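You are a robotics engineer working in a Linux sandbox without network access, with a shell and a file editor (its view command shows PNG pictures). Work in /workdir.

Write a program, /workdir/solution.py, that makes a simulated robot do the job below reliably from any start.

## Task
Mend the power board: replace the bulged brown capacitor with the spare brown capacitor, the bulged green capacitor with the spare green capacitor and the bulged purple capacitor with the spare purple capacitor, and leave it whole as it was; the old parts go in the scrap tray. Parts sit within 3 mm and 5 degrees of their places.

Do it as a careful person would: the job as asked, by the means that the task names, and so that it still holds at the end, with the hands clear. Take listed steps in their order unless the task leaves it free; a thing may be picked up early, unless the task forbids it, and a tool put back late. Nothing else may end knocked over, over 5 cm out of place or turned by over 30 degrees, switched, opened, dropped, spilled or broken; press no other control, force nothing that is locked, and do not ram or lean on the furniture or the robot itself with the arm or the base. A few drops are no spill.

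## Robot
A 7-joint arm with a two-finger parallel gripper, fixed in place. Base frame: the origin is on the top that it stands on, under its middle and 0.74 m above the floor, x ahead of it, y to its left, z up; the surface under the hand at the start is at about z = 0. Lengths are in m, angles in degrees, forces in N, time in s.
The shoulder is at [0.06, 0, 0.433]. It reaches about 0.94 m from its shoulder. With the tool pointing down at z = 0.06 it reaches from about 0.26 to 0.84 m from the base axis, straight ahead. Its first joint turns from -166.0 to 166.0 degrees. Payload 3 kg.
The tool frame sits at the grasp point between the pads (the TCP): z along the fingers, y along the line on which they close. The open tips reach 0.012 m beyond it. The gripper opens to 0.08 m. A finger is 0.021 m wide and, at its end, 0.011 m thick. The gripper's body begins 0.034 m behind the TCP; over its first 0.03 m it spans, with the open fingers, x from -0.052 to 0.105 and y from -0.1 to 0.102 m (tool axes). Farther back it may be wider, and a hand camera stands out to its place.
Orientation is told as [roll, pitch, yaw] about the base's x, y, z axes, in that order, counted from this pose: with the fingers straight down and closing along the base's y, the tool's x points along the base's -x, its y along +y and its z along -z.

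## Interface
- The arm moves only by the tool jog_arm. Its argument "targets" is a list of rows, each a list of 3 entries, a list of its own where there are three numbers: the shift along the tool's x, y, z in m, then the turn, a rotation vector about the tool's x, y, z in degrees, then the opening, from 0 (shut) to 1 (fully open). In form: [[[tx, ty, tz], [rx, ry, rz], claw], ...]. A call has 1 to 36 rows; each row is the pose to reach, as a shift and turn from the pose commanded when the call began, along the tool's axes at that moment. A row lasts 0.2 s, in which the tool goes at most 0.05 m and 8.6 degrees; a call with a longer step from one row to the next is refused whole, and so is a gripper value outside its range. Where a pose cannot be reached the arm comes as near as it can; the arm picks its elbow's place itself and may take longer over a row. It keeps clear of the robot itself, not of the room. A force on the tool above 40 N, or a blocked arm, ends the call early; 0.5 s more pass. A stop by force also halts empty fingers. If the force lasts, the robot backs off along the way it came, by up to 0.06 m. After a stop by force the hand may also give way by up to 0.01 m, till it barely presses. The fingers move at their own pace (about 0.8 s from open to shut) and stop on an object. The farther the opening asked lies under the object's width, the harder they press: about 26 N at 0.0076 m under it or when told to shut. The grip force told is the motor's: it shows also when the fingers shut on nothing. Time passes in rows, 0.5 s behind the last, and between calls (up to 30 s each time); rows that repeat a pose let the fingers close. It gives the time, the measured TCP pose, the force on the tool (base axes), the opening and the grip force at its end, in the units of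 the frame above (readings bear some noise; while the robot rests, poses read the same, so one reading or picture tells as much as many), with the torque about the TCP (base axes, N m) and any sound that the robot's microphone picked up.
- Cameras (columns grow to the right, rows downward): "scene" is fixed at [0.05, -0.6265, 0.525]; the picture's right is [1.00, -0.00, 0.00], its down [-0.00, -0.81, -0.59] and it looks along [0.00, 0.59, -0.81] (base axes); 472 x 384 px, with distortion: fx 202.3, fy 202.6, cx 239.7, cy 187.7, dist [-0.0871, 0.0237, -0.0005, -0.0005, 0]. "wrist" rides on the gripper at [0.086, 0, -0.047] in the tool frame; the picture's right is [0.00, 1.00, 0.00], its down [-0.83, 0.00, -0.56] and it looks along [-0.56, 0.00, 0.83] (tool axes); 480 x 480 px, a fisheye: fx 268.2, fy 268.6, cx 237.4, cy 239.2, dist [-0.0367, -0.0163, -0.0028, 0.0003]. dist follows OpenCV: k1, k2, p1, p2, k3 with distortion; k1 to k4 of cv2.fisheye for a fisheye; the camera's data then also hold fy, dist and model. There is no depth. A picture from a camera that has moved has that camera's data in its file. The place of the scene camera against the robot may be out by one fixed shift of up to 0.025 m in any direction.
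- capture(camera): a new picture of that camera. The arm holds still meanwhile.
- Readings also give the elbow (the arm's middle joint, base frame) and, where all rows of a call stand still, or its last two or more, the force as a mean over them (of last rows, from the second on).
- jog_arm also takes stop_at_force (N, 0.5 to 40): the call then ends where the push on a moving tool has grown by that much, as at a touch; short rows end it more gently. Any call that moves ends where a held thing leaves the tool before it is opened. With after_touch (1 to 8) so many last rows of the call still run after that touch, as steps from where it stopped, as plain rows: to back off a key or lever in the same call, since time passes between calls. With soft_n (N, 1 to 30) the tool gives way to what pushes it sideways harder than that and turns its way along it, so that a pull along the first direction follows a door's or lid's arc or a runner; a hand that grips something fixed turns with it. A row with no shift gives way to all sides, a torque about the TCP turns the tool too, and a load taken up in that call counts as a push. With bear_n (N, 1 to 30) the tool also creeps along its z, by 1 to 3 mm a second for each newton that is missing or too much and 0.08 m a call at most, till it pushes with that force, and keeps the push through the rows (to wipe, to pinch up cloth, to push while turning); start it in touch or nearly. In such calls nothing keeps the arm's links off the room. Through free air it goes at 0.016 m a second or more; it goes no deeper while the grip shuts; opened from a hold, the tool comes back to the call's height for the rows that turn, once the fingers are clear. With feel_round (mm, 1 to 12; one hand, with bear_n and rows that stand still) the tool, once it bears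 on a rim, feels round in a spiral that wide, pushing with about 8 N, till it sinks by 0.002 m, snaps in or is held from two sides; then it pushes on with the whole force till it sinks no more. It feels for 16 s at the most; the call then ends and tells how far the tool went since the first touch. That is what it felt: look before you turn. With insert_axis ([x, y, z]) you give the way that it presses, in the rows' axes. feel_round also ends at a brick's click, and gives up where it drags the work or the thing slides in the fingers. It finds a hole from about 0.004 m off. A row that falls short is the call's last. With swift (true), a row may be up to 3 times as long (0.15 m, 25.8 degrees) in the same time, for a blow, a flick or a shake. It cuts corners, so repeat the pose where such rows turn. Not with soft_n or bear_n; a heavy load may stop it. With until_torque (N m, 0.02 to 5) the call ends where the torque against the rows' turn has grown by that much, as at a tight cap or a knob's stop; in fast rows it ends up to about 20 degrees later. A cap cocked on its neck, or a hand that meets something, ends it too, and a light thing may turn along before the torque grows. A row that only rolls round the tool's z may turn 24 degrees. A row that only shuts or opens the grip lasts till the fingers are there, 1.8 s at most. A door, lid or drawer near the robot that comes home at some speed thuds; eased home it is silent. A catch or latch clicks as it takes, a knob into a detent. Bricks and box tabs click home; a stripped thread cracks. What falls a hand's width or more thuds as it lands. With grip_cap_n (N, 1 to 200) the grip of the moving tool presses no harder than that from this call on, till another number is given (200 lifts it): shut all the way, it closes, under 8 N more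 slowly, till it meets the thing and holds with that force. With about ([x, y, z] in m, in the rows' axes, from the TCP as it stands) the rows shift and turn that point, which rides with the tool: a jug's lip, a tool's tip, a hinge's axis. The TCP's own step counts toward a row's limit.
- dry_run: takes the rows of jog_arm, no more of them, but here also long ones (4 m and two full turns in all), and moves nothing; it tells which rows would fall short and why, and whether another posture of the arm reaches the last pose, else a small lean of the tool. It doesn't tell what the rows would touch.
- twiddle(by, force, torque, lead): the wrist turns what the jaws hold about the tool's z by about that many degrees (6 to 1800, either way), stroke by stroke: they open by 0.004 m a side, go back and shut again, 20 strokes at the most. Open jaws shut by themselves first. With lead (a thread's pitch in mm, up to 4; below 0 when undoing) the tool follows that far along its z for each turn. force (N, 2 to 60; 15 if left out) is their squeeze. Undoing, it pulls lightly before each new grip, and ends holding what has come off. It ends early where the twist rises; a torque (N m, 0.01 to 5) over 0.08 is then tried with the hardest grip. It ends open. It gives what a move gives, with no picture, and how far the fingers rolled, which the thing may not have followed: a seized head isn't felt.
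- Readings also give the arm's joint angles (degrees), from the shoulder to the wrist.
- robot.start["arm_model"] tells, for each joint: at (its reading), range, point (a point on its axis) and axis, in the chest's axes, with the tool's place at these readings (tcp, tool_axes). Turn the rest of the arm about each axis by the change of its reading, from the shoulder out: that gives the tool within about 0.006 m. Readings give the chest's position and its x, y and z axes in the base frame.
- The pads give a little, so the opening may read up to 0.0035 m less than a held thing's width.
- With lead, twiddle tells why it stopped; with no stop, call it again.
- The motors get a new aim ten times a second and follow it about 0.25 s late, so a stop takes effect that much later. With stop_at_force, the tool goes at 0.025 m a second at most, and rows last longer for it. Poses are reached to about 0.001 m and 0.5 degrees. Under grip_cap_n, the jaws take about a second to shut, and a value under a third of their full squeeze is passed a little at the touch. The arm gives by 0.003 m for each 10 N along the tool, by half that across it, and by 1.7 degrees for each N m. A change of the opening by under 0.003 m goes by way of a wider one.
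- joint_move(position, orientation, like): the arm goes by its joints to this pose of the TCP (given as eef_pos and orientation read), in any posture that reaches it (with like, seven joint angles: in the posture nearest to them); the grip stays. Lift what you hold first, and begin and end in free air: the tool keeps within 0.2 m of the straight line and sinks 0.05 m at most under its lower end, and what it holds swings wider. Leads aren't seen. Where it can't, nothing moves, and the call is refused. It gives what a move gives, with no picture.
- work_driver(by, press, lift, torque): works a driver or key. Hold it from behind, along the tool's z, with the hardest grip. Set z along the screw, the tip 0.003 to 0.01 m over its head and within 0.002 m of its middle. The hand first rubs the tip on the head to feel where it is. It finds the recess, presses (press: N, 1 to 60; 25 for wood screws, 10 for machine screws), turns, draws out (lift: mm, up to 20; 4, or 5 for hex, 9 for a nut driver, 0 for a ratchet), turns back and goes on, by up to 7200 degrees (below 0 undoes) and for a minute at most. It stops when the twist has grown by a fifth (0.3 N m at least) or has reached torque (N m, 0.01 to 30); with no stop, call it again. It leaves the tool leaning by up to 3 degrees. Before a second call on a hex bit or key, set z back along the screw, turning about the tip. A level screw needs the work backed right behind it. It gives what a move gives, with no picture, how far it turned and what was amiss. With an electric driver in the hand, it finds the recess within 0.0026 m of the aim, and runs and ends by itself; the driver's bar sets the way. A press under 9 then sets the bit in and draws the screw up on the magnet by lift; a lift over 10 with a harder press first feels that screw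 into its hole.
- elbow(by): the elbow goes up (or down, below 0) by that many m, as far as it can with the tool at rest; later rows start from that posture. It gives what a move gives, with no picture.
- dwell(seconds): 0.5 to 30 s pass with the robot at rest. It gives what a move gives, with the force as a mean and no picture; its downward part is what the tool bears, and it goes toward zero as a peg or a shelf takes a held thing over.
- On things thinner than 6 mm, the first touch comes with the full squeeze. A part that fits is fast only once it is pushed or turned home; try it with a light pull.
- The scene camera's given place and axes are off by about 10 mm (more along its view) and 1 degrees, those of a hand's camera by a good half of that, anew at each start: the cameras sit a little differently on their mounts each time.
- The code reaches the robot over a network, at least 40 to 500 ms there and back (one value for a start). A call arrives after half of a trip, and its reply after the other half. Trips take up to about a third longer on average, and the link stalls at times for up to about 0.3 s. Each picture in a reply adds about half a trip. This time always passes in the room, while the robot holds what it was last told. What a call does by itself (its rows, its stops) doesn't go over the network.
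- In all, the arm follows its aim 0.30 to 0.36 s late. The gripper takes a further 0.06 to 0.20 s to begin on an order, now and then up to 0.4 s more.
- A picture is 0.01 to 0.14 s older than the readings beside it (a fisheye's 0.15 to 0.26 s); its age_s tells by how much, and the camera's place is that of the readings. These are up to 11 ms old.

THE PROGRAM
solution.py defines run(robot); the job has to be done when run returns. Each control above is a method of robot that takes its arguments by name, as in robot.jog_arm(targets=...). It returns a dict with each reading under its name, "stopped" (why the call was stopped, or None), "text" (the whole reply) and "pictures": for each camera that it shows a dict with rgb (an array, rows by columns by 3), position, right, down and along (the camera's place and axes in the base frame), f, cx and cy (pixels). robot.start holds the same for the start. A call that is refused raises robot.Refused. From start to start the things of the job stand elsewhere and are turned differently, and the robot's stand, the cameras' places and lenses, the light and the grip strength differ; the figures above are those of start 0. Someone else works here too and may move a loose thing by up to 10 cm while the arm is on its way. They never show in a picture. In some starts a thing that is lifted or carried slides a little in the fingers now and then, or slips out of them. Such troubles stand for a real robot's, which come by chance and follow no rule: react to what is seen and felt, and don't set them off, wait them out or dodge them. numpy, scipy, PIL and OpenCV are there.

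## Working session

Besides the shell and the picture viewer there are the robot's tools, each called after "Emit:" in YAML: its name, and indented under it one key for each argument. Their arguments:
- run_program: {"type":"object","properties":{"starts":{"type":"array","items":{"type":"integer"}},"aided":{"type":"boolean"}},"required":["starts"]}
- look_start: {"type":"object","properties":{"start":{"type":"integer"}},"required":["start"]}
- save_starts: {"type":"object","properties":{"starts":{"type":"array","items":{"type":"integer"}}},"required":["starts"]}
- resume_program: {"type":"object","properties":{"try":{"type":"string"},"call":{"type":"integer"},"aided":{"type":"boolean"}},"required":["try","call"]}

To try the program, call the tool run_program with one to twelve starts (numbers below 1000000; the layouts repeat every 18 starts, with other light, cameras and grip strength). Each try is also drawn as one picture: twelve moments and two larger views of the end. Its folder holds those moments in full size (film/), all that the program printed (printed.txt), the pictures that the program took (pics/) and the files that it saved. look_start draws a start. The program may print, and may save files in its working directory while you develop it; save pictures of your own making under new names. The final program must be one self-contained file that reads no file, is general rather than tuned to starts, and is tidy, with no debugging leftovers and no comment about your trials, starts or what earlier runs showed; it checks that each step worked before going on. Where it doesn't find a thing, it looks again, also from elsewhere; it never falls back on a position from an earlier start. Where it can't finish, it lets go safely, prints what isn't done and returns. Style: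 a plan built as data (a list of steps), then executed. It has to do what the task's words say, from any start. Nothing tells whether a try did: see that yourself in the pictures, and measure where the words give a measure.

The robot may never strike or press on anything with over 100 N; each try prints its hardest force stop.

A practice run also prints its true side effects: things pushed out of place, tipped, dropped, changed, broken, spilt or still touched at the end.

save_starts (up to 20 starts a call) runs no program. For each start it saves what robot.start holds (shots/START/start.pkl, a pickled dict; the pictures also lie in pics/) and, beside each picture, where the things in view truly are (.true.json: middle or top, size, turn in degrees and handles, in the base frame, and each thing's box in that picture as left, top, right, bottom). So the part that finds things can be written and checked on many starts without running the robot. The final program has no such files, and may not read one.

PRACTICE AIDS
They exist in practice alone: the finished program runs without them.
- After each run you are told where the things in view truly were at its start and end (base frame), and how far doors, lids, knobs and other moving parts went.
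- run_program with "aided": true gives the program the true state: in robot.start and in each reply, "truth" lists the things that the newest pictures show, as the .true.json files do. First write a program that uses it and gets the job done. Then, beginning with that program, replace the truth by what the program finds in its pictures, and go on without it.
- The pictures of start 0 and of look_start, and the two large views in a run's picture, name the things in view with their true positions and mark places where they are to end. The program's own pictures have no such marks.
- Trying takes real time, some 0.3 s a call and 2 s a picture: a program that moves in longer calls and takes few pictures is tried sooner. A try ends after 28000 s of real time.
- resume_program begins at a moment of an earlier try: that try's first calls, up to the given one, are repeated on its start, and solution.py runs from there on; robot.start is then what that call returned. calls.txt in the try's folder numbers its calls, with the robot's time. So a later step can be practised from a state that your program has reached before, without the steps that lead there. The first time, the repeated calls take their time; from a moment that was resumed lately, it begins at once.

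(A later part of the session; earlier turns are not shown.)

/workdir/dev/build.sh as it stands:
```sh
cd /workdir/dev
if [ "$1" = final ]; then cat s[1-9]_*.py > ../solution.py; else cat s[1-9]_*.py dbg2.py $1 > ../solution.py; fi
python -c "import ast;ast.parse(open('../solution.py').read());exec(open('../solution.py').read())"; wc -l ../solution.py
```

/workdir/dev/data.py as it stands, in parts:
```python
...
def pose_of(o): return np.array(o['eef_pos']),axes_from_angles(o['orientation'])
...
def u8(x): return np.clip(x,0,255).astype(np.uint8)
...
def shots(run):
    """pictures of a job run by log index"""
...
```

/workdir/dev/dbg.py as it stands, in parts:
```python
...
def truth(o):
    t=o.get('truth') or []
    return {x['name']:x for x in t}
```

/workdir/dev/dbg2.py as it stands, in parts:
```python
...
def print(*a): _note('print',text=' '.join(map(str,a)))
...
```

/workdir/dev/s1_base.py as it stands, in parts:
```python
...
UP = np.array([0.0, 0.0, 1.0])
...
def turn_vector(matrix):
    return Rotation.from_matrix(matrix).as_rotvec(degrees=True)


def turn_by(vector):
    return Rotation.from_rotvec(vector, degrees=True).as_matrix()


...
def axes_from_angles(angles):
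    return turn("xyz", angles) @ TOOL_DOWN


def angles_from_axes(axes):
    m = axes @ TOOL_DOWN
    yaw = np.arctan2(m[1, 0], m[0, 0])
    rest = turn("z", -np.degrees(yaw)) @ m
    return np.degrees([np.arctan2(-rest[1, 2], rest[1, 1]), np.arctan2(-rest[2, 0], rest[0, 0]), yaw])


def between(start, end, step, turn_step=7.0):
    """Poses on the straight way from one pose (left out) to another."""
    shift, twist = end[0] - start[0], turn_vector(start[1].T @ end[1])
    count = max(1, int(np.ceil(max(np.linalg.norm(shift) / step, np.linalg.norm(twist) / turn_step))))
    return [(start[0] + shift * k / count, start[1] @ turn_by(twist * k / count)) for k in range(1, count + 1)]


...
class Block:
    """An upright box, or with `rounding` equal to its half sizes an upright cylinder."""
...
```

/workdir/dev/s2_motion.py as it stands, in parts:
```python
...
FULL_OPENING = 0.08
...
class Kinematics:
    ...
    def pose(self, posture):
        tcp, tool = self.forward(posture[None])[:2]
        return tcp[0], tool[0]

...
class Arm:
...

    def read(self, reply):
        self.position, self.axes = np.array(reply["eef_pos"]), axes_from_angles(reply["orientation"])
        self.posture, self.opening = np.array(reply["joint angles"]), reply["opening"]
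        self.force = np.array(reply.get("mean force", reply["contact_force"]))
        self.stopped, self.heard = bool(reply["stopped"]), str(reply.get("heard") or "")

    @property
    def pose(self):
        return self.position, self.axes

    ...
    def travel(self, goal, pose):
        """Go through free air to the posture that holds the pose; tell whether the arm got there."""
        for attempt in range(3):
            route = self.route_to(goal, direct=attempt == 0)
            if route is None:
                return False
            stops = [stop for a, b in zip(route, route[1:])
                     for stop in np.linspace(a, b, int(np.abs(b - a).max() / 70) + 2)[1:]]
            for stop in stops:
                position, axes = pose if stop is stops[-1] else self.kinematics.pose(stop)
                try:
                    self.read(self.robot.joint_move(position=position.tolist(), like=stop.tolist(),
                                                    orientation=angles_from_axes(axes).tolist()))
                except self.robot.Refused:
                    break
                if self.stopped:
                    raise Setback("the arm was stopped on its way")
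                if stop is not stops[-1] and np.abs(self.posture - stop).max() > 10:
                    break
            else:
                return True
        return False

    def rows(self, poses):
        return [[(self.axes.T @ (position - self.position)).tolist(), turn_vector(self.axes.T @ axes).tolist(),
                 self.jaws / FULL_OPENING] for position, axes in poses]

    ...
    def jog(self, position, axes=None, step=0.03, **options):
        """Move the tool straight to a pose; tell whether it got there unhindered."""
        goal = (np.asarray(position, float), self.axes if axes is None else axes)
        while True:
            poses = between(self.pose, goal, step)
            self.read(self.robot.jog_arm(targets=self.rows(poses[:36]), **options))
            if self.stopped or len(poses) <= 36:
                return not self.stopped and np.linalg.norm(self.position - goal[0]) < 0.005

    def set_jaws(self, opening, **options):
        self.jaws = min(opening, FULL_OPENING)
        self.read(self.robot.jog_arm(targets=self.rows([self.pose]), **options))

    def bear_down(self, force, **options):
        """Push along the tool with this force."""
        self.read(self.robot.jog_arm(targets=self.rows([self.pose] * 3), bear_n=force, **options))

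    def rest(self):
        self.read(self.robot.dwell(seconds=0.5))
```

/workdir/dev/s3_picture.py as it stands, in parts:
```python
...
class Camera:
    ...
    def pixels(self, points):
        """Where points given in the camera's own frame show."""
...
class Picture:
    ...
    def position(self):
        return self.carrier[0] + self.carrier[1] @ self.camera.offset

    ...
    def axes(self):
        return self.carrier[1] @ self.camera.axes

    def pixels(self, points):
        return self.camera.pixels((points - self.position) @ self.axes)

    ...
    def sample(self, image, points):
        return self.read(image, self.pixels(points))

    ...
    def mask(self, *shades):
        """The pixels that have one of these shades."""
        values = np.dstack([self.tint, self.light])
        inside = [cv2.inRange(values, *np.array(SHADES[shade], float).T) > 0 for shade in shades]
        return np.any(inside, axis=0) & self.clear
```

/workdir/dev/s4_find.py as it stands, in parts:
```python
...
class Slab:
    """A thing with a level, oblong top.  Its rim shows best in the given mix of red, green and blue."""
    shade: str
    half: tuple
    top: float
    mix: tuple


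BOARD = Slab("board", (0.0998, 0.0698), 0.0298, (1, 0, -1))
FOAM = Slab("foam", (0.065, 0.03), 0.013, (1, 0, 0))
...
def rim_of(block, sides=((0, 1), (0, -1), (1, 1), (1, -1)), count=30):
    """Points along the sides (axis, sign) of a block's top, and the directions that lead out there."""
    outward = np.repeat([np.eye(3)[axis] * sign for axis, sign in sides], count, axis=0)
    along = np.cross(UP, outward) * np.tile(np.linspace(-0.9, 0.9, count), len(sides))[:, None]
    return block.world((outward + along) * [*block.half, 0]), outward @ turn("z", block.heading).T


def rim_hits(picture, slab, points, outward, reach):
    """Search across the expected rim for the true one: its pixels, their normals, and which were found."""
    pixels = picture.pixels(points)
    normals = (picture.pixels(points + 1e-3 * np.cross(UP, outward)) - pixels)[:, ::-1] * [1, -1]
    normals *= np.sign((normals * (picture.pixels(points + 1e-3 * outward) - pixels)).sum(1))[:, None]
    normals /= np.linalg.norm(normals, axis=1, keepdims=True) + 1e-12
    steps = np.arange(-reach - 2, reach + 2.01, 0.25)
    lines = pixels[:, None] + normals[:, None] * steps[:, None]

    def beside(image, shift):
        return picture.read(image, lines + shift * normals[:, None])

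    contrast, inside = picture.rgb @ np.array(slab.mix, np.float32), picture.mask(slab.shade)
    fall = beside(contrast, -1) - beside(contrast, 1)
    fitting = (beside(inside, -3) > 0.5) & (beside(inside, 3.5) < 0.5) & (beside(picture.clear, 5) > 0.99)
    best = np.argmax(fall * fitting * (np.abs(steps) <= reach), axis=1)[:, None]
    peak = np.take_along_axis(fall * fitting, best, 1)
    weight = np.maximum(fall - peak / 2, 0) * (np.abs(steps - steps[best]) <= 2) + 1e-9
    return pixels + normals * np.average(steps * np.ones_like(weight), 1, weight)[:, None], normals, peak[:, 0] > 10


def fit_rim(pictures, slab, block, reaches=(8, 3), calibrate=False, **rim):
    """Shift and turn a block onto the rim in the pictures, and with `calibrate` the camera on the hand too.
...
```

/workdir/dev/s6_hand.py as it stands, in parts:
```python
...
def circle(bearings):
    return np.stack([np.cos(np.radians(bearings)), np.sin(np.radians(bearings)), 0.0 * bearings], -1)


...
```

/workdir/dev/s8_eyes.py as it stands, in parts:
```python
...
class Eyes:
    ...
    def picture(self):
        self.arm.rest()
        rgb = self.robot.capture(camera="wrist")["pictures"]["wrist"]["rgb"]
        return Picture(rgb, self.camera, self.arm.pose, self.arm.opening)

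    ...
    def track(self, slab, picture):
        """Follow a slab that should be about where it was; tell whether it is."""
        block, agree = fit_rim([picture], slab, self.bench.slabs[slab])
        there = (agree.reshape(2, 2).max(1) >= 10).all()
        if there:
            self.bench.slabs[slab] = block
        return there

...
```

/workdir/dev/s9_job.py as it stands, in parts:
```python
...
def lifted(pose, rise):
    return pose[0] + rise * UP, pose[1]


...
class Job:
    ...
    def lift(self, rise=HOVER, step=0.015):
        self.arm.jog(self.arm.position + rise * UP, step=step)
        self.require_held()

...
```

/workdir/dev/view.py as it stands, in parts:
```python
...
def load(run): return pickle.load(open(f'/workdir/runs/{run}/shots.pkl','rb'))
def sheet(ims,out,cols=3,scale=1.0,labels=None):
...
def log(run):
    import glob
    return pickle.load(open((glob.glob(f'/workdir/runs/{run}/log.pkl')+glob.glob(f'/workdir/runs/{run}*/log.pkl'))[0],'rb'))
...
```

```bash
cd /workdir/dev; sed -n 312,392p s9_job.py; ls /workdir/runs | tail -5; python tr.py 021_start8 60 200
```

```text
    def take_by_top(self, name):
        """Grasp the capacitor at the edge with the hand level, so that it points along the fingers."""
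        arm, bench, kind = self.arm, self.bench, name[1]

        def pose(can):
            return self.level_grasp(can.top, bench.inward + np.clip(wrap(heading_of(-can.axis) - bench.inward), -5, 5))

        can = bench.loose[name]
        arm.set_jaws(2 * kind.radius + 0.012)
        arm.reach([(0.0, down_to(pose(can), 0.035))], margin=0.002)
        if self.eyes.confirm(name) is None:
            raise self.mislay(name, can.centre, "is no longer at the edge")
        goal = pose(bench.loose[name])
        arm.jog(*lifted(goal, 0.02))
        touched = not self.lower(lifted(goal, -0.005), force=3.0, step=0.003) and arm.stopped
        arm.rest()
        table = arm.position[2] - LEVEL_FINGER_HEIGHT if touched else 0.0
        if table > 0.004:
            raise self.mislay(name, can.centre, "is in the way of the fingers")
        arm.jog(goal[0] + table * UP, goal[1])
        if not self.close_on(name):
            raise self.mislay(name, can.centre, "could not be grasped by its top")
        top = (at_height(goal[0] - goal[1][:, 2] * GRIP_DEPTH, table + kind.radius) - arm.position) @ arm.axes
        self.hold_upright(Grip(kind, top * [1, 0, 1]))
        self.lift(0.04)

    def stand_spare_up(self, kind):
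        """Get the spare into the fingers by its top, and see how it sits there."""
        if kind in self.seated or self.measured:
            return
        if self.across:
            self.lay_at_edge()
            self.take_by_top((SPARE, kind))
        self.measure_grip([self.eyes.picture()], near=False)

    @property
    def measured(self):
        return self.grip is not None and self.grip.measured

    def measure_grip(self, pictures, near=True):
        self.require_held()
        grip, contrast = locate_grip(pictures, self.grip)
        grip, match = find_roll(pictures, grip, near)
        if contrast < 0.3 or match < 0.3:
            self.put_down()
            raise Setback(f"the sound top of the spare {grip.kind.colour} capacitor does not show in the fingers")
        self.hold_upright(replace(grip, measured=True))

    def socket_cost(self, grip):
        """How awkward it is to seat a capacitor with this grip; infinite if it can't be done."""
        bench, socket = self.bench, (grip.kind, self.socket[grip.kind])
        pose, opening = grip.tool_pose(bench.socket(*socket), bench.slabs[BOARD].heading + 180), 2 * grip.kind.radius + 0.004
        room = bench.finger_room(pose, opening, socket)
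        options = room > 0.001 and abs(grip.lean) < 20 and self.arm.options(down_to(pose), opening)
        return options[0][0] + max(0.005 - room, 0) * 500 if options else np.inf

    def turn_spare_for_socket(self, kind):
        """If the hand has no room at the socket with this grip, stand the spare in the foam and grasp it anew."""
        if kind in self.seated or np.isfinite(self.socket_cost(self.grip)):
            return
        self.stand_in_foam()
        self.pick_up((SPARE, kind))
        self.measure_grip([self.eyes.picture()], near=False)

    def stand_in_foam(self):
        bench, name, kind = self.bench, self.held, self.held[1]
        pictures = self.eyes.look(bench.slabs[FOAM].world(np.zeros(3)), 0.2, 15)
        if not pictures:
            raise Setback("the foam cannot be seen")
        self.require_in_place(FOAM, pictures[0])
        foam = bench.slabs[FOAM]
        darkness = [find_holes(pictures[0], foam.world(np.array([x, 0, 0])), foam.heading, kind.pitch)[1] for x in FOAM_HOLES]
        places = [(x, 0.0) for x, dark in zip(FOAM_HOLES, darkness) if dark > 0.75 * max(darkness)]
        foot, stripe = self.plug(FOAM, places, (0, 180))
        self.let_go(0.004)
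        self.lift()
        bench.loose[name] = Can(kind, foot + kind.length / 2 * UP, UP, stripe)

    def plug(self, slab, places, stripes):
        """Push the legs into one of a slab's pairs of holes; return where, and the stripe's heading."""
020_start14
020_start15
020_start16
020_start17
021_start8
60   c42 t80 joint  [564.5 -94.8  89. ] [ 0 34 45] F [-0.7 -0.2  1. ] op80.0  
62   capture
63   c45 t85 joint  [ 542.  -124.    80.6] [0 5 0] F [ 0.3 -1.  -0.5] op80.0  
65   capture
66     fit_can (can(green [ 533.3 -127.9    7.6] 153) 0.847)
68 >>> Done: find the spare green capacitor
69 == find_spare (purple)
70 == inspect ((spare purple) [706.2 -32.9   6.5])
71   c48 t91 joint  [704.1   9.5  88.5] [ 0 34 90] F [-1.  -0.3  1.2] op80.0  
73   capture
74   c51 t95 joint  [711.4 -25.8  78.8] [ 0  5 45] F [1.  0.3 0.1] op80.0  
76   capture
77     fit_can (can(purple [707.4 -34.9   7.9] 59) 0.712)
79 >>> Done: find the spare purple capacitor
80 == take_out_old (brown)
81   c54 t99 jog_a  [711.5 -25.8  78.8] [ 0  5 45] F [-0.5 -0.3 -0.2] op26.1  
82   c55 t104 joint  [575.2 -86.5  80.4] [  1  20 114] F [ 0.2  0.2 -0.2] op26.1  
83   c56 t107 joint  [305.3 -22.  101.6] [   0    0 -176] F [ 0.7 -0.1  0.2] op26.1  
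86   capture
87   c60 t110 jog_a  [303.5 -22.9  86.1] [   0    0 -176] F [-0.1  0.2 -0.1] op26.1  
88   c61 t113 jog_a {'stop_at_force': 4.0} [306.4 -21.8  57.7] [   0    0 -176] F [ 0.2 -0.4  0.4] op26.1  
89   c62 t114 jog_a  [306.4 -21.8  57.7] [   0    0 -176] F [ 0.  -1.   0.7] op16.8  
90   c63 t116 jog_a  [305.2 -23.2  71.2] [   0    0 -176] F [0.  0.  0.5] op16.8 pop 
91   c64 t118 jog_a  [306.9 -21.8 107.1] [   0    0 -176] F [0.  0.1 0.7] op16.8  
93   capture
94     find_holes ([305.2 -22.7  29.8] 0.86)
95 == scrap_old (brown)
96   c67 t124 joint  [473.8  14.8  98.1] [  2   8 137] F [ 0.1  0.9 -0.9] op16.7  
97   c68 t127 joint  [550.   93.4  98. ] [ 0  0 90] F [ 0.6 -0.2 -0.5] op16.7  
100   capture
101   c72 t130 jog_a  [551.3  92.7  72.3] [ 0  0 90] F [-0.3  0.6  0.1] op16.7  
102   c73 t133 jog_a {'stop_at_force': 3.0} [551.2  90.9  37.5] [ 0  0 90] F [-0.7 -0.5 -0.1] op16.7  
103   c74 t135 jog_a  [551.1  90.9  37.4] [ 0  0 90] F [ 0.1 -0.1  0.2] op30.0  
104   c75 t137 jog_a  [552.5  91.  107.4] [ 0  0 90] F [-0.9  0.6  0.2] op30.0  
105 == inspect ((bulged brown) [551.1  92.2  38. ])
106   c76 t140 joint  [548.7 135.   92.9] [ 0 34 90] F [-0.9  0.4  0.5] op30.0  
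108   capture
109   c79 t145 joint  [566.3 115.1  85.1] [ 0  5 90] F [0.2 0.  0.1] op30.0  
111   capture
112     fit_can (can(brown [568.6 105.9  10.1] 34) 0.604)
114 >>> Done: put the bulged brown capacitor in the scrap tray
115 == take_spare (brown)
116 == pick_up ((spare brown))
117   c82 t149 jog_a  [566.3 115.   85.1] [ 0  5 90] F [-0.6  0.8 -0.4] op25.8  
118   c83 t154 joint  [ 588.5 -116.7   59.6] [ 0  0 31] F [ 0.7 -0.4  0.5] op25.8  
121   capture
122     fit_can (can(brown [ 588.5 -116.4    8.9] 31) 0.849)
123   c87 t159 jog_a  [ 587.6 -115.2   44.8] [ 0  0 31] F [-0.6  0.6 -0.5] op25.8  
124   c88 t161 jog_a {'stop_at_force': 4.0} [ 589.2 -117.1   14.2] [ 0  0 31] F [ 0.2  0.4 -0.5] op25.8  
125   c89 t162 jog_a  [ 589.  -117.5   14. ] [ 0  0 31] F [-0.2 -0.2  0. ] op16.8  
126   c90 t165 jog_a  [ 588.7 -118.5   57.1] [ 0  0 31] F [-0.1  0.2 -0.8] op16.8  
127 == stand_spare_up (brown)
128 == lay_at_edge ()
129   c91 t171 joint  [ 409.5 -131.5   58.8] [  0   0 -90] F [ 1.  -0.1 -0.4] op16.8  
132   capture
133   c95 t174 jog_a  [ 409.2 -131.5   33.2] [  0   0 -90] F [-0.5  0.5  0.2] op16.8  
134   c96 t176 jog_a {'stop_at_force': 3.0} [ 410.8 -129.    14.1] [  0   0 -90] F [-0.1 -0.2 -0.2] op16.8  
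135   c97 t178 jog_a  [ 410.7 -129.    14. ] [  0   0 -90] F [1.  0.3 0.1] op25.4  
136   c98 t179 jog_a  [ 410.2 -126.7   59.7] [  0   0 -90] F [ 0.1 -0.3  0.7] op25.4  
138   capture
139     fit_can (can(brown [ 412.5 -130.2    9. ] -89) 0.83)
140 == take_by_top ((spare brown))
141   c101 t183 jog_a  [ 410.2 -126.5   59.8] [  0   0 -90] F [ 0.3  0.3 -0.2] op29.7  
142   c102 t186 joint  [ 415.3 -128.8  114.1] [  0   0 -90] F [-0.1  0.4  0.9] op29.7  
143   c103 t188 joint  [ 436.6 -111.5   51.1] [-13  42 -97] F [ 0.  -0.3 -0.3] op29.7  
144   c104 t190 joint  [ 440.8 -152.7  101.6] [91 90  2] F [ 0.5 -0.1 -0.9] op29.7  
145   c105 t192 joint  [ 412.8 -143.7   47.3] [115  90  26] F [-1.  -0.8 -0.3] op29.7  
148   capture
149     fit_can (can(brown [ 412.5 -128.4    9. ] -90) 0.794)
150   c109 t195 jog_a  [ 412.7 -140.7   32.7] [113  90  23] F [-0.3  0.3  0.5] op29.7  
151   c110 t198 jog_a {'stop_at_force': 3.0} [ 413.2 -142.    11.5] [ -12   90 -102] F [0.7 1.3 0.7] op29.1  stopped in row 9: the force on the tool changed by as much as was aske
153   c112 t200 jog_a  [ 412.5 -141.1   12.6] [-150   90  121] F [-0.2 -0.5  0.6] op29.4  
154   c113 t202 jog_a  [ 412.2 -141.5   12.4] [-150   90  120] F [-0.2 -0.3 -0.7] op16.8  
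155   c114 t204 jog_a  [ 412.4 -142.5   54.4] [-145   90  126] F [-0.3 -0.1  0. ] op16.8  
157   capture
158     locate_grip (grip([-4.8  0.6 -2.7] l-0.3 r0.0) 0.574)
159     find_roll (grip([-4.8  0.6 -2.7] l-0.3 r93.9) 0.901)
160 == turn_spare_for_socket (brown)
161 == seat_spare (brown)
162 == plug (board ((-0.03 -0.036)) (180))
163   c117 t208 joint  [ 425.7 -146.9   84.5] [-148   90  123] F [ 0.8  0.5 -0.8] op16.8  
164   c118 t211 joint  [548.4 -59.9  75. ] [ -42   38 -180] F [-0.2  0.2  0.7] op16.8  
165   c119 t215 joint  [324.7 -28.4 134.4] [  0   0 128] F [-0.4 -0.1  0.1] op16.8  
166   c120 t217 joint  [308.3 -26.6 104.6] [  0   0 128] F [-0.3  0.8 -0.3] op16.8  
169   capture
170     locate_grip (grip([-5.6  0.3 -2.1] l1.6 r93.9) 0.544)
171     find_roll (grip([-5.6  0.3 -2.1] l1.6 r94.7) 0.879)
172   c124 t222 jog_a {'stop_at_force': 6.0} [307.7 -27.2  80.8] [  0  -2 128] F [-0.3  0.2 -0.4] op16.8  
174   capture
175     locate_grip (grip([-6.9  0.3 -1.4] l1.8 r94.7) 0.539)
176     find_roll (grip([-6.9  0.3 -1.4] l1.8 r94.9) 0.876)
177     find_holes ([304.8 -22.4  29.8] 0.821)
178 == push_in (([309.3 -27.6  60.2] (3, 3)))
179   c127 t227 jog_a {'stop_at_force': 4.0} [309.8 -27.1  69.3] [  0  -2 129] F [-0.6 -0.2 -0.2] op16.8  
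180   c128 t228 jog_a {'stop_at_force': 4.0} [309.9 -27.2  64.6] [  0  -2 129] F [ 0.2 -0.9  0.4] op16.8  stopped in row 4: the force on the tool changed by as much as was aske
181   c129 t234 jog_a {'bear_n': 10, 'feel_round': 3} [308.2 -26.3  58.7] [  0  -2 129] F [ 0.3 -0.2  0.5] op16.8 snap stopped in row 3: it sank and bears again, or is held from two sides; 
182   c130 t236 jog_a  [308.2 -26.4  58.7] [  0  -2 129] F [0.1 0.8 0.9] op22.9  
183   c131 t238 jog_a  [308.4 -27.4 105.5] [  0  -2 129] F [ 0.6  0.6 -0.5] op22.9  
185   capture
186     lid_at (0.00121 0.51)
187 >>> Done: seat the spare brown capacitor
188 == take_out_old (green)
189   c134 t242 jog_a  [308.5 -27.4 105.4] [  0  -2 129] F [-0.2  0.4  0.6] op23.8  
190   c135 t247 joint  [347.6  50.7  94.8] [   0    0 -146] F [ 0.7 -0.4  0.9] op23.8  
193   capture
194   c139 t250 jog_a  [346.2  51.5 124. ] [   0    0 -146] F [ 0.3 -0.7 -0.8] op23.8  
195 == find_again (board)
196   c140 t254 joint  [361.8 104.3 183.7] [ -8  19 -72] F [-0.3  0.6  0.6] op23.8  
197   c141 t256 joint  [324.9  25.  261.3] [ 0 28  0] F [-0.2  0.5 -0.1] op23.8  
199   capture
200     find_slab block([310.7  24.2] 33.6)
```

```bash
cd /workdir/dev; cat > t.py <<'E'
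from data import *
G=shots('021_start8'); print(G.ids)
ims=[];lab=[]
for i in G.ids:
    if 95<i<200:
        p=G[i]; t=p.truth.get('dead power board'); im=u8(p.rgb).copy()
        if t:
            b=Block(np.array(t['centre'][:2]),t['yaw'],BOARD.half,BOARD.top)
            bb,ag=fit_rim([p],BOARD,b); print(i,ag,(bb.centre-b.centre)*1000,bb.heading-b.heading)
            for q in p.pixels(rim_of(b)[0]): cv2.circle(im,tuple(int(x) for x in q),1,(255,0,0),-1)
        ims.append(im);lab.append(i)
sheet(ims,'/workdir/v/a.png',4,0.7,lab)
E
python t.py
```

```text
[8, 11, 14, 22, 27, 31, 35, 40, 51, 54, 62, 65, 73, 76, 86, 93, 100, 108, 111, 121, 132, 138, 148, 157, 169, 174, 185, 193, 199, 210, 216, 227, 233, 244, 250, 261, 267, 278, 284, 295, 301]
100 [[30  0  3  5]] [ 0.808 -0.219] -0.28327242406277975
108 [[29  0  2 19]] [ 1.415 -0.047] -0.24749505380283665
111 [[14  0  0  0]] [1.61  1.142] -1.16644354602834
121 [[0 0 0 0]] [0. 0.] 0.0
132 [[ 0  0  0 16]] [-1.065 -1.186] 0.03548289638579405
138 [[ 0  0  0 17]] [-2.014 -1.371] 0.05011161659673746
148 [[12 29  9 29]] [0.569 0.192] -0.40800994665276846
157 [[13 29  9 30]] [ 1.069 -0.369] -0.4190414455554574
169 [[18 26  5 30]] [ 0.362 -0.046] -0.3048409593179926
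174 [[16 23  2 29]] [ 0.056 -0.259] -0.3766946747639892
185 [[17 24  6 30]] [0.309 0.101] -0.3704356979580865
193 [[30  5  8  8]] [0.655 0.219] -0.35704327242262224
199 [[21 28 29 30]] [0.692 0.249] -0.3627260790111819
```

View /workdir/v/a.png

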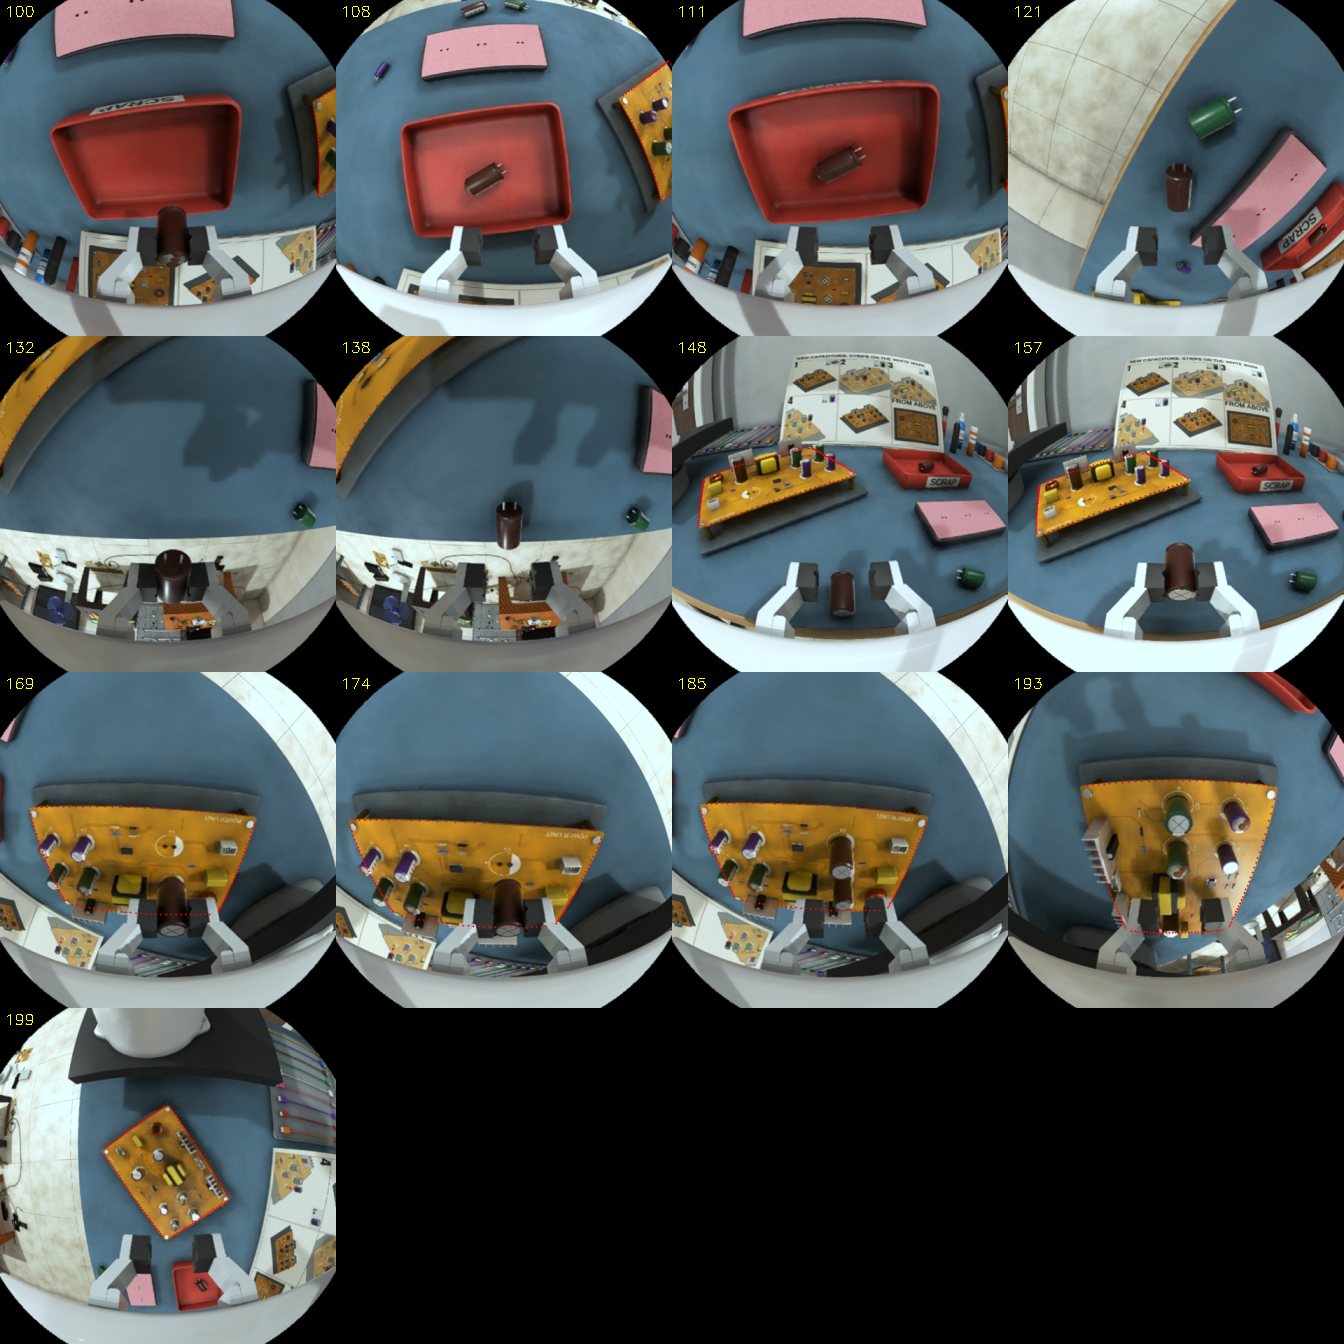

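```bash
cd /workdir/dev; cat > t.py <<'E'
from data import *
G=shots('021_start8')
ims=[]
for i in (193,174):
    p=G[i]; t=p.truth.get('dead power board'); im=u8(p.rgb).copy()
    b=Block(np.array(t['centre'][:2]),t['yaw'],BOARD.half,BOARD.top)
    pts,out=rim_of(b)
    px,nn,f=rim_hits(p,BOARD,pts,out,3)
    m=u8(p.mask('board')*255.)
    for q,ff in zip(px,f): cv2.circle(im,tuple(int(round(x)) for x in q),1,(255,0,0) if ff else (0,0,255),-1)
    ims+=[im,m]
    if i==193:
        for k in range(90,120,2): print(k,p.sample(p.rgb,pts[k]-out[k]*0.003),p.sample(p.tint,pts[k]-out[k]*0.003),p.sample(p.rgb,pts[k]+out[k]*0.003),f[k],((px[k]-p.pixels(pts[k]))*nn[k]).sum())
sheet(ims,'/workdir/v/a.png',2,1.3)
E
python t.py
```

```text
90 [147.272 149.305 143.544] [-0.014 -0.038] [148.217 148.125 141.187] False -3.377342811626045
92 [147.64  147.939 142.119] [-0.001 -0.04 ] [144.047 144.688 137.654] False -4.902907307307742
94 [154.483 153.5   147.901] [ 0.007 -0.039] [ 98.859 130.594 149.359] False 0.0
96 [225.628 210.359 164.244] [ 0.065 -0.236] [ 91.913 121.098 137.661] False -3.3374637503034874
98 [230.263 215.301 167.647] [ 0.065 -0.241] [ 91.946 120.719 135.953] False -3.3948743745908354
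100 [222.778 212.594 175.116] [ 0.046 -0.189] [ 94.727 123.235 140.609] False -3.8045460113651046
102 [225.393 216.584 181.502] [ 0.038 -0.173] [ 78.01  105.395 121.072] False -3.261841299301034
104 [227.595 216.854 179.31 ] [ 0.046 -0.188] [ 89.525 119.086 136.212] False -3.696970028954723
106 [226.672 212.316 167.435] [ 0.065 -0.235] [ 88.734 115.398 131.973] False -3.038774269046936
108 [229.36  204.477 144.892] [ 0.111 -0.341] [ 85.478 113.453 129.299] False -2.9999998354929494
110 [216.371 186.031 119.464] [ 0.15  -0.436] [ 81.305 107.66  123.024] False -2.9999991140334097
112 [199.89  160.594  95.04 ] [ 0.217 -0.516] [ 77.46  103.359 120.038] True 1.0343356327484514
114 [206.297 161.25   78.324] [ 0.243 -0.711] [ 76.762 102.875 119.419] True 1.08493873731841
116 [222.453 169.953  61.202] [ 0.266 -1.001] [ 78.518 105.125 122.759] True 1.1506587619308322
118 [222.358 168.219  53.946] [ 0.276 -1.117] [ 79.337 107.334 122.979] True 1.4016164721008837
```

View /workdir/v/a.png

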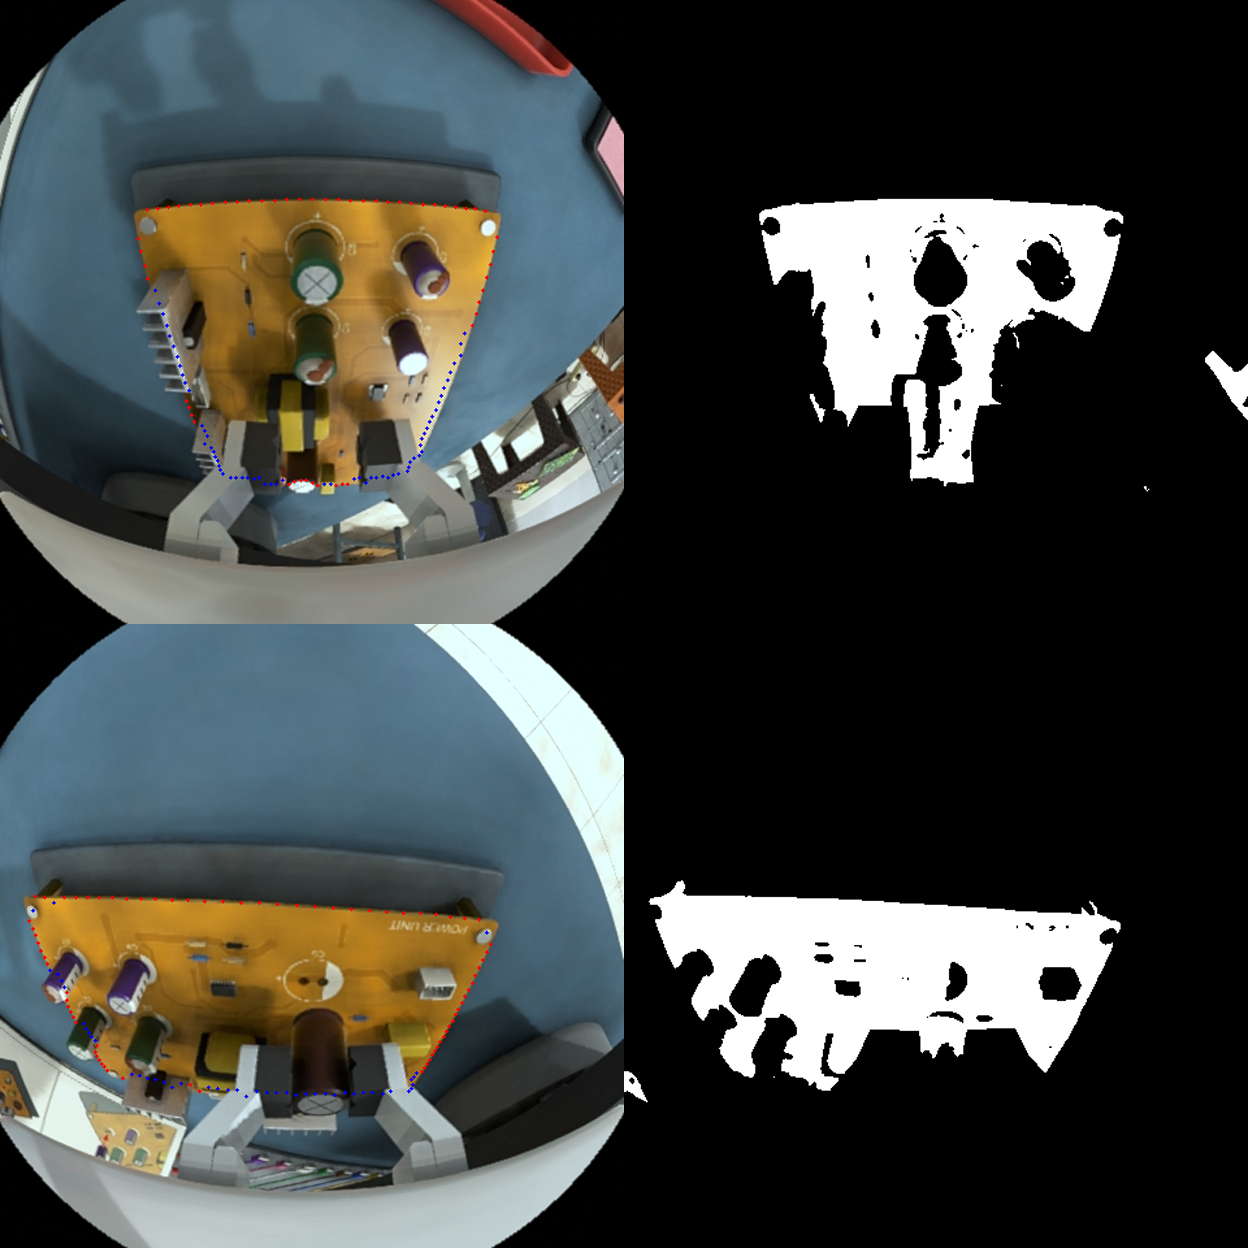

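```bash
cd /workdir/dev; cat > t.py <<'E'
from data import *
L=log('021_start8'); last=L[0][2]; cmd=None
for i,(n,k,o) in enumerate(L):
    if not isinstance(o,dict) or 'eef_pos' not in o: continue
    p,A=pose_of(o)
    if n=='joint_move':
        cmd=np.array(k['position']),axes_from_angles(k['orientation']); print(i,'joint err',(p-cmd[0])*1000,turn_vector(A@cmd[1].T))
    elif n=='jog_arm' and cmd is not None:
        r=k['targets'][-1]; p0,A0=pose_of(last)
        cmd=cmd[0]+cmd[1]@r[0],cmd[1]@turn_by(r[1]); m=p0+A0@r[0]
        if i>78 and i<200: print(i,'jog n',len(k['targets']),'shift',A0@r[0]*1000,'vs cmd',(p-cmd[0])*1000,'vs meas',(p-m)*1000,turn_vector(A@(A0@turn_by(r[1])).T),'S' if o['stopped'] else '')
        if o['stopped']: cmd=p,A
    last=o
E
python t.py | sed -n 12,70p
```

```text
36 joint err [ 0.188 -0.222  0.208] [ 0.052 -0.064  0.071]
37 joint err [-0.219 -0.049  0.079] [-0.02  -0.067 -0.068]
38 joint err [-0.149 -0.002  0.197] [ 0.068 -0.123 -0.111]
47 joint err [-0.087  0.59   0.076] [-0.027 -0.073 -0.085]
48 joint err [-0.118 -0.246  0.292] [-0.099 -0.046 -0.206]
49 joint err [ 0.336 -0.363 -0.235] [-0.059 -0.059 -0.044]
52 joint err [-0.44   0.162  0.026] [-0.1    0.1    0.009]
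60 joint err [0.256 0.537 0.165] [ 0.188  0.047 -0.112]
63 joint err [-0.11   0.112  0.326] [ 0.299 -0.     0.074]
71 joint err [ 0.152  0.231 -0.335] [-0.2 -0.   0.1]
74 joint err [-0.193  0.259  0.026] [-0.212  0.071  0.109]
81 jog n 1 shift [0. 0. 0.] vs cmd [-0.093  0.259  0.026] vs meas [0. 0. 0.] [0. 0. 0.] 
82 joint err [ 0.175 -0.182  0.067] [-0.062  0.009  0.196]
83 joint err [ 0.102  0.19  -0.2  ] [ 0.2    0.012 -0.122]
87 jog n 1 shift [ -0.247  -0.459 -14.7  ] vs cmd [-1.481 -0.2   -1.001] vs meas [-1.753 -0.541 -0.7  ] [-0.181 -0.312 -0.123] 
88 jog n 6 shift [  1.753   0.541 -29.3  ] vs cmd [-0.229  0.358 -0.095] vs meas [1.147 0.559 0.9  ] [-0.006  0.1    0.178] 
89 jog n 1 shift [0. 0. 0.] vs cmd [-0.229  0.358 -0.095] vs meas [0. 0. 0.] [ 0.007 -0.1    0.   ] 
90 jog n 5 shift [-1.147 -0.559 14.1  ] vs cmd [-0.332 -0.484 -0.699] vs meas [-0.053 -0.841 -0.6  ] [0.093 0.106 0.177] 
91 jog n 3 shift [ 0.053  0.841 35.6  ] vs cmd [ 1.255  0.009 -0.397] vs meas [1.647 0.559 0.3  ] [-0.    -0.     0.178] 
96 joint err [ 0.265 -0.294 -0.19 ] [ 0.035 -0.075  0.29 ]
97 joint err [0.25  0.132 0.   ] [ 0.1 -0.1  0.2]
101 jog n 1 shift [  1.202  -1.153 -25.   ] vs cmd [ 0.396  0.633 -0.7  ] vs meas [ 0.198  0.453 -0.7  ] [0. 0. 0.] 
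102 jog n 8 shift [ -0.198  -0.453 -36.3  ] vs cmd [ 0.559 -0.652  0.799] vs meas [ 0.098 -1.347  1.5  ] [0. 0. 0.] 
103 jog n 1 shift [0. 0. 0.] vs cmd [ 0.459 -0.652  0.699] vs meas [-0.1  0.  -0.1] [0. 0. 0.] 
104 jog n 5 shift [ 0. -0. 70.] vs cmd [ 1.737 -0.674  0.699] vs meas [1.4 0.1 0. ] [0. 0. 0.] 
106 joint err [-0.174  0.534  0.065] [ 0.1 -0.   0. ]
109 joint err [-0.077  0.498 -0.174] [-0.101  0.199  0.082]
117 jog n 1 shift [0. 0. 0.] vs cmd [-0.077  0.398 -0.174] vs meas [0. 0. 0.] [0. 0. 0.] 
118 joint err [ 0.206 -0.097  0.1  ] [-0.086 -0.051 -0.204]
123 jog n 1 shift [  0.029   0.321 -15.   ] vs cmd [-0.709  1.06   0.3  ] vs meas [-0.929  1.179  0.3  ] [-0.086 -0.052  0.145] 
124 jog n 7 shift [  0.929  -1.179 -30.3  ] vs cmd [0.015 0.248 0.005] vs meas [ 0.671 -0.721 -0.3  ] [-0.086 -0.052  0.145] 
125 jog n 1 shift [0. 0. 0.] vs cmd [-0.185 -0.152 -0.195] vs meas [-0.2 -0.4 -0.2] [ 0.375  0.345 -0.   ] 
126 jog n 6 shift [-0.  0. 45.] vs cmd [-0.336 -1.246 -2.095] vs meas [-0.3 -1.  -1.9] [0. 0. 0.] 
129 joint err [-0.457 -0.042 -0.274] [-0.    -0.2    0.019]
133 jog n 1 shift [  0.358   1.892 -24.626] vs cmd [-1.033 -1.933 -1.247] vs meas [-0.758 -1.792 -0.874] [ 0.201  0.199 -0.281] 
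134 jog n 5 shift [  0.758   1.792 -19.626] vs cmd [-0.185 -1.158 -0.716] vs meas [0.842 0.708 0.526] [-0.1   -0.2    0.219] 
135 jog n 1 shift [0. 0. 0.] vs cmd [-0.285 -1.158 -0.816] vs meas [-0.1  0.  -0.1] [-0.   0.1 -0. ] 
136 jog n 3 shift [-0. -0. 45.] vs cmd [-0.864  1.062 -0.115] vs meas [-0.5  2.3  0.7] [ 0.1  0.  -0.1] 
141 jog n 1 shift [0. 0. 0.] vs cmd [-0.864  1.262 -0.015] vs meas [0. 0. 0.] [0. 0. 0.] 
142 joint err [ 0.053 -0.074  0.006] [0.132 0.074 0.12 ]
143 joint err [ 0.083 -0.256 -0.033] [-0.122  0.044 -0.057]
144 joint err [ 0.406  0.034 -0.245] [ 0.004 -0.1   -0.081]
145 joint err [ 0.017 -0.542  0.   ] [ 0.088 -0.18  -0.081]
150 jog n 1 shift [ -0.218   2.036 -15.   ] vs cmd [0.166 0.431 0.401] vs meas [0.218 0.664 0.4  ] [ 0.078 -0.184  0.25 ] 
151 jog n 9 shift [ -0.218  -0.664 -25.4  ] vs cmd [ 1.008 -0.156  4.598] vs meas [ 0.718 -0.636  4.2  ] [-0.392  0.081 -0.25 ] S
153 jog n 1 shift [-0.718  0.636  1.   ] vs cmd [0.019 0.264 0.101] vs meas [0.018 0.264 0.   ] [0.345 0.203 0.25 ] 
154 jog n 1 shift [0. 0. 0.] vs cmd [-0.281 -0.136 -0.099] vs meas [-0.3 -0.4 -0.2] [ 0.001 -0.001 -0.   ] 
155 jog n 3 shift [ 0. -0. 40.] vs cmd [ 0.106 -1.392  1.902] vs meas [ 0.2 -1.   2. ] [-0.019  0.03   0.   ] 
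163 joint err [0.693 0.033 0.166] [-0.066  0.001  0.072]
164 joint err [ 0.193  0.02  -0.169] [-0.087  0.146 -0.063]
165 joint err [ 0.143 -0.709  0.23 ] [ 0.105 -0.171  0.243]
166 joint err [ 0.086 -0.303  0.43 ] [ 0.026 -0.232  0.243]
172 jog n 5 shift [  0.748  -0.148 -23.118] vs cmd [-1.167 -0.742 -0.249] vs meas [-1.348 -0.352 -0.782] [-0.146  0.267 -0.331] 
179 jog n 3 shift [  1.538  -0.386 -11.636] vs cmd [-0.613 -0.283 -0.114] vs meas [0.462 0.486 0.136] [ 0.117 -0.162  0.102] 
180 jog n 4 shift [ -0.462  -0.486 -11.136] vs cmd [-0.026  0.102  6.321] vs meas [0.562 0.386 6.436] [ 0.118 -0.162  0.202] S
181 jog n 3 shift [0. 0. 0.] vs cmd [-1.7  0.9 -5.9] vs meas [-1.7  0.9 -5.9] [-0.266  0.171  0.009] S
182 jog n 1 shift [0. 0. 0.] vs cmd [ 0.  -0.1  0. ] vs meas [ 0.  -0.1  0. ] [ 0.078  0.062 -0.1  ] 
183 jog n 6 shift [-0.  0. 45.] vs cmd [ 0.249 -1.161  1.8  ] vs meas [ 0.2 -1.   1.8] [-0.141  0.016  0.003] 
189 jog n 1 shift [0. 0. 0.] vs cmd [ 0.349 -1.161  1.7  ] vs meas [ 0.   0.  -0.1] [0. 0. 0.] 
```

```bash
cd /workdir/dev; cat > t.py <<'E'
from data import *
X=[];Y=[];Z=[]
for f in sorted(glob.glob('/workdir/runs/*/log.pkl')):
    try: L=pickle.load(open(f,'rb'))
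    except Exception as e: continue
    last=None; cmd=None; depth=0
    for i,(n,k,o) in enumerate(L):
        if not isinstance(o,dict) or 'eef_pos' not in o: continue
        p,A=pose_of(o)
        if n=='joint_move': cmd=np.array(k['position']),axes_from_angles(k['orientation']); depth=0
        elif n=='jog_arm' and cmd is not None and last is not None:
            r=k['targets'][-1]; p0,A0=pose_of(last); d=cmd[0]-p0
            cmd=cmd[0]+cmd[1]@r[0],cmd[1]@turn_by(r[1]); m=p0+A0@r[0]
            if o['stopped'] or 'bear_n' in k or np.linalg.norm(p-m)>0.005: cmd=None
            elif np.linalg.norm(r[0])>0.004: X.append(d*1000);Y.append((p-m)*1000);Z.append((depth,'stop_at_force' in k,np.linalg.norm(r[0])/len(k['targets'])*1000)); depth+=1
        last=o
X,Y,Z=map(np.array,(X,Y,Z))
for d in range(5):
  for s in (0,1):
    m=(Z[:,0]==d)&(Z[:,1]==s)
    if m.sum()>2: print(d,s,m.sum(),'slope',(X[m]*Y[m]).sum()/(X[m]**2).sum(),'rms meas',Y[m].std(),'rms cmd',(Y[m]-X[m]).std(),'X',X[m].std())
E
python t.py
```

```text
0 0 15 slope 0.4045811730713452 rms meas 0.7806959421586692 rms cmd 0.7691645522885395 X 0.2815954256281739
0 1 7 slope 0.8368585975690813 rms meas 0.5031865314178718 rms cmd 0.4620518365964417 X 0.23859856214546002
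1 0 9 slope 1.0100206683808284 rms meas 0.5759419857366627 rms cmd 0.4593880402648579 X 0.37511531896910527
1 1 5 slope 0.6865166277168907 rms meas 0.7017064387235666 rms cmd 0.5104720374766432 X 0.8110744629819668
2 0 5 slope 0.7812166524639134 rms meas 1.0048783496369127 rms cmd 0.9047889057918709 X 0.5223093282261951
```

```bash
cd /workdir/dev; python - <<'E'
import re
def sub(f,a,b,n=1):
    s=open(f).read(); assert s.count(a)>=1,(f,a); open(f,'w').write(s.replace(a,b) if n==0 else s.replace(a,b,n))
sub('s2_motion.py','''    def read(self, reply):
        self.position''','''    def read(self, reply, aim=None):
        """Take in a reply.  Rows count from the aim; after a stop that is where the tool is."""
        self.position''')
sub('s2_motion.py','''str(reply.get("heard") or "")
''','''str(reply.get("heard") or "")
        self.aim = self.pose if aim is None or self.stopped or np.linalg.norm(aim[0] - self.position) > 0.004 else aim
''')
sub('s2_motion.py','''                position, axes = pose if stop is stops[-1] else self.kinematics.pose(stop)
                try:
                    self.read(self.robot.joint_move(position=position.tolist(), like=stop.tolist(),
                                                    orientation=angles_from_axes(axes).tolist()))''','''                aim = pose if stop is stops[-1] else self.kinematics.pose(stop)
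                try:
                    self.read(self.robot.joint_move(position=aim[0].tolist(), like=stop.tolist(),
                                                    orientation=angles_from_axes(aim[1]).tolist()), aim)''')
sub('s2_motion.py','''        return [[(self.axes.T @ (position - self.position)).tolist(), turn_vector(self.axes.T @ axes).tolist(),
                 self.jaws / FULL_OPENING] for position, axes in poses]''','''        origin, frame = self.aim
        return [[(frame.T @ (position - origin)).tolist(), turn_vector(frame.T @ axes).tolist(),
                 self.jaws / FULL_OPENING] for position, axes in poses]''')
sub('s2_motion.py','''self.axes if axes is None else axes)
        while True:
            poses = between(self.pose, goal, step)
            self.read(self.robot.jog_arm(targets=self.rows(poses[:36]), **options))''','''self.aim[1] if axes is None else axes)
        while True:
            poses = between(self.aim, goal, step)
            self.read(self.robot.jog_arm(targets=self.rows(poses[:36]), **options), poses[:36][-1])''')
sub('s2_motion.py','self.rows([self.pose]), **options))','self.rows([self.aim]), **options), self.aim)')
sub('s2_motion.py','self.rows([self.pose] * 3)','self.rows([self.aim] * 3)')
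sub('s2_motion.py','self.read(self.robot.dwell(seconds=0.5))','self.read(self.robot.dwell(seconds=0.5), self.aim)')
sub('s3_picture.py','''    "foam":''','''    "glare": ((0.02, 0.3), (-0.5, -0.12), (150, 400)),
    "foam":''')
sub('s4_find.py','''    mix: tuple

''','''    mix: tuple
    glossy: bool = False

''')
sub('s4_find.py','(1, 0, -1))','(1, 0, -1), glossy=True)')
sub('s4_find.py','''    contrast, inside = picture.rgb @ np.array(slab.mix, np.float32), picture.mask(slab.shade)
''','''    contrast = picture.rgb @ np.array(slab.mix, np.float32)
    inside = picture.mask(slab.shade, "glare") if slab.glossy else picture.mask(slab.shade)
''')
sub('s8_eyes.py','(agree.reshape(2, 2).max(1) >= 10).all()','agree.sum() >= 25 and agree.reshape(2, 2).sum(1).min() >= 7')
sub('s9_job.py','self.arm.jog(self.arm.position + rise * UP, step=step)','self.arm.jog(*lifted(self.arm.aim, rise), step=step)')
E
cat > t.py <<'E'
from data import *
G=shots('021_start8')
for i in G.ids:
    p=G[i]; t=p.truth.get('dead power board')
    if t and i<230:
        b=Block(np.array(t['centre'][:2]),t['yaw'],BOARD.half,BOARD.top)
        bb,ag=fit_rim([p],BOARD,b); print(i,ag,(bb.centre-b.centre)*1000,round(bb.heading-b.heading,2))
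E
python t.py | tail -22; sh build.sh
```

```text
62 [[ 8  0  0 27]] [ 0.333 -0.475] -0.0
65 [[0 0 0 0]] [0. 0.] 0.0
73 [[0 0 0 0]] [0. 0.] 0.0
76 [[0 0 0 0]] [0. 0.] 0.0
86 [[28 11  8 30]] [0.336 0.229] -0.42
93 [[28  4 10 30]] [-0.037 -0.255] -0.43
100 [[30  0  3  5]] [ 0.808 -0.219] -0.28
108 [[28  0  2 19]] [ 1.404 -0.039] -0.25
111 [[14  0  0  0]] [1.61  1.142] -1.17
121 [[0 0 0 0]] [0. 0.] 0.0
132 [[ 0  0  0 16]] [-1.065 -1.186] 0.04
138 [[ 0  0  0 17]] [-2.014 -1.371] 0.05
148 [[13 30  9 30]] [0.566 0.204] -0.42
157 [[14 30  9 30]] [ 1.068 -0.341] -0.44
169 [[18 27  5 30]] [ 0.356 -0.047] -0.31
174 [[17 23  2 29]] [ 0.059 -0.252] -0.37
185 [[17 25  7 30]] [0.306 0.095] -0.37
193 [[30  5  8 22]] [0.665 0.17 ] -0.33
199 [[22 30 29 30]] [0.69  0.246] -0.37
210 [[30  4  8 22]] [0.849 0.079] -0.33
216 [[25 30 26 30]] [0.417 0.386] -0.35
227 [[30  4  8 22]] [0.83  0.096] -0.34
1773 ../solution.py
```

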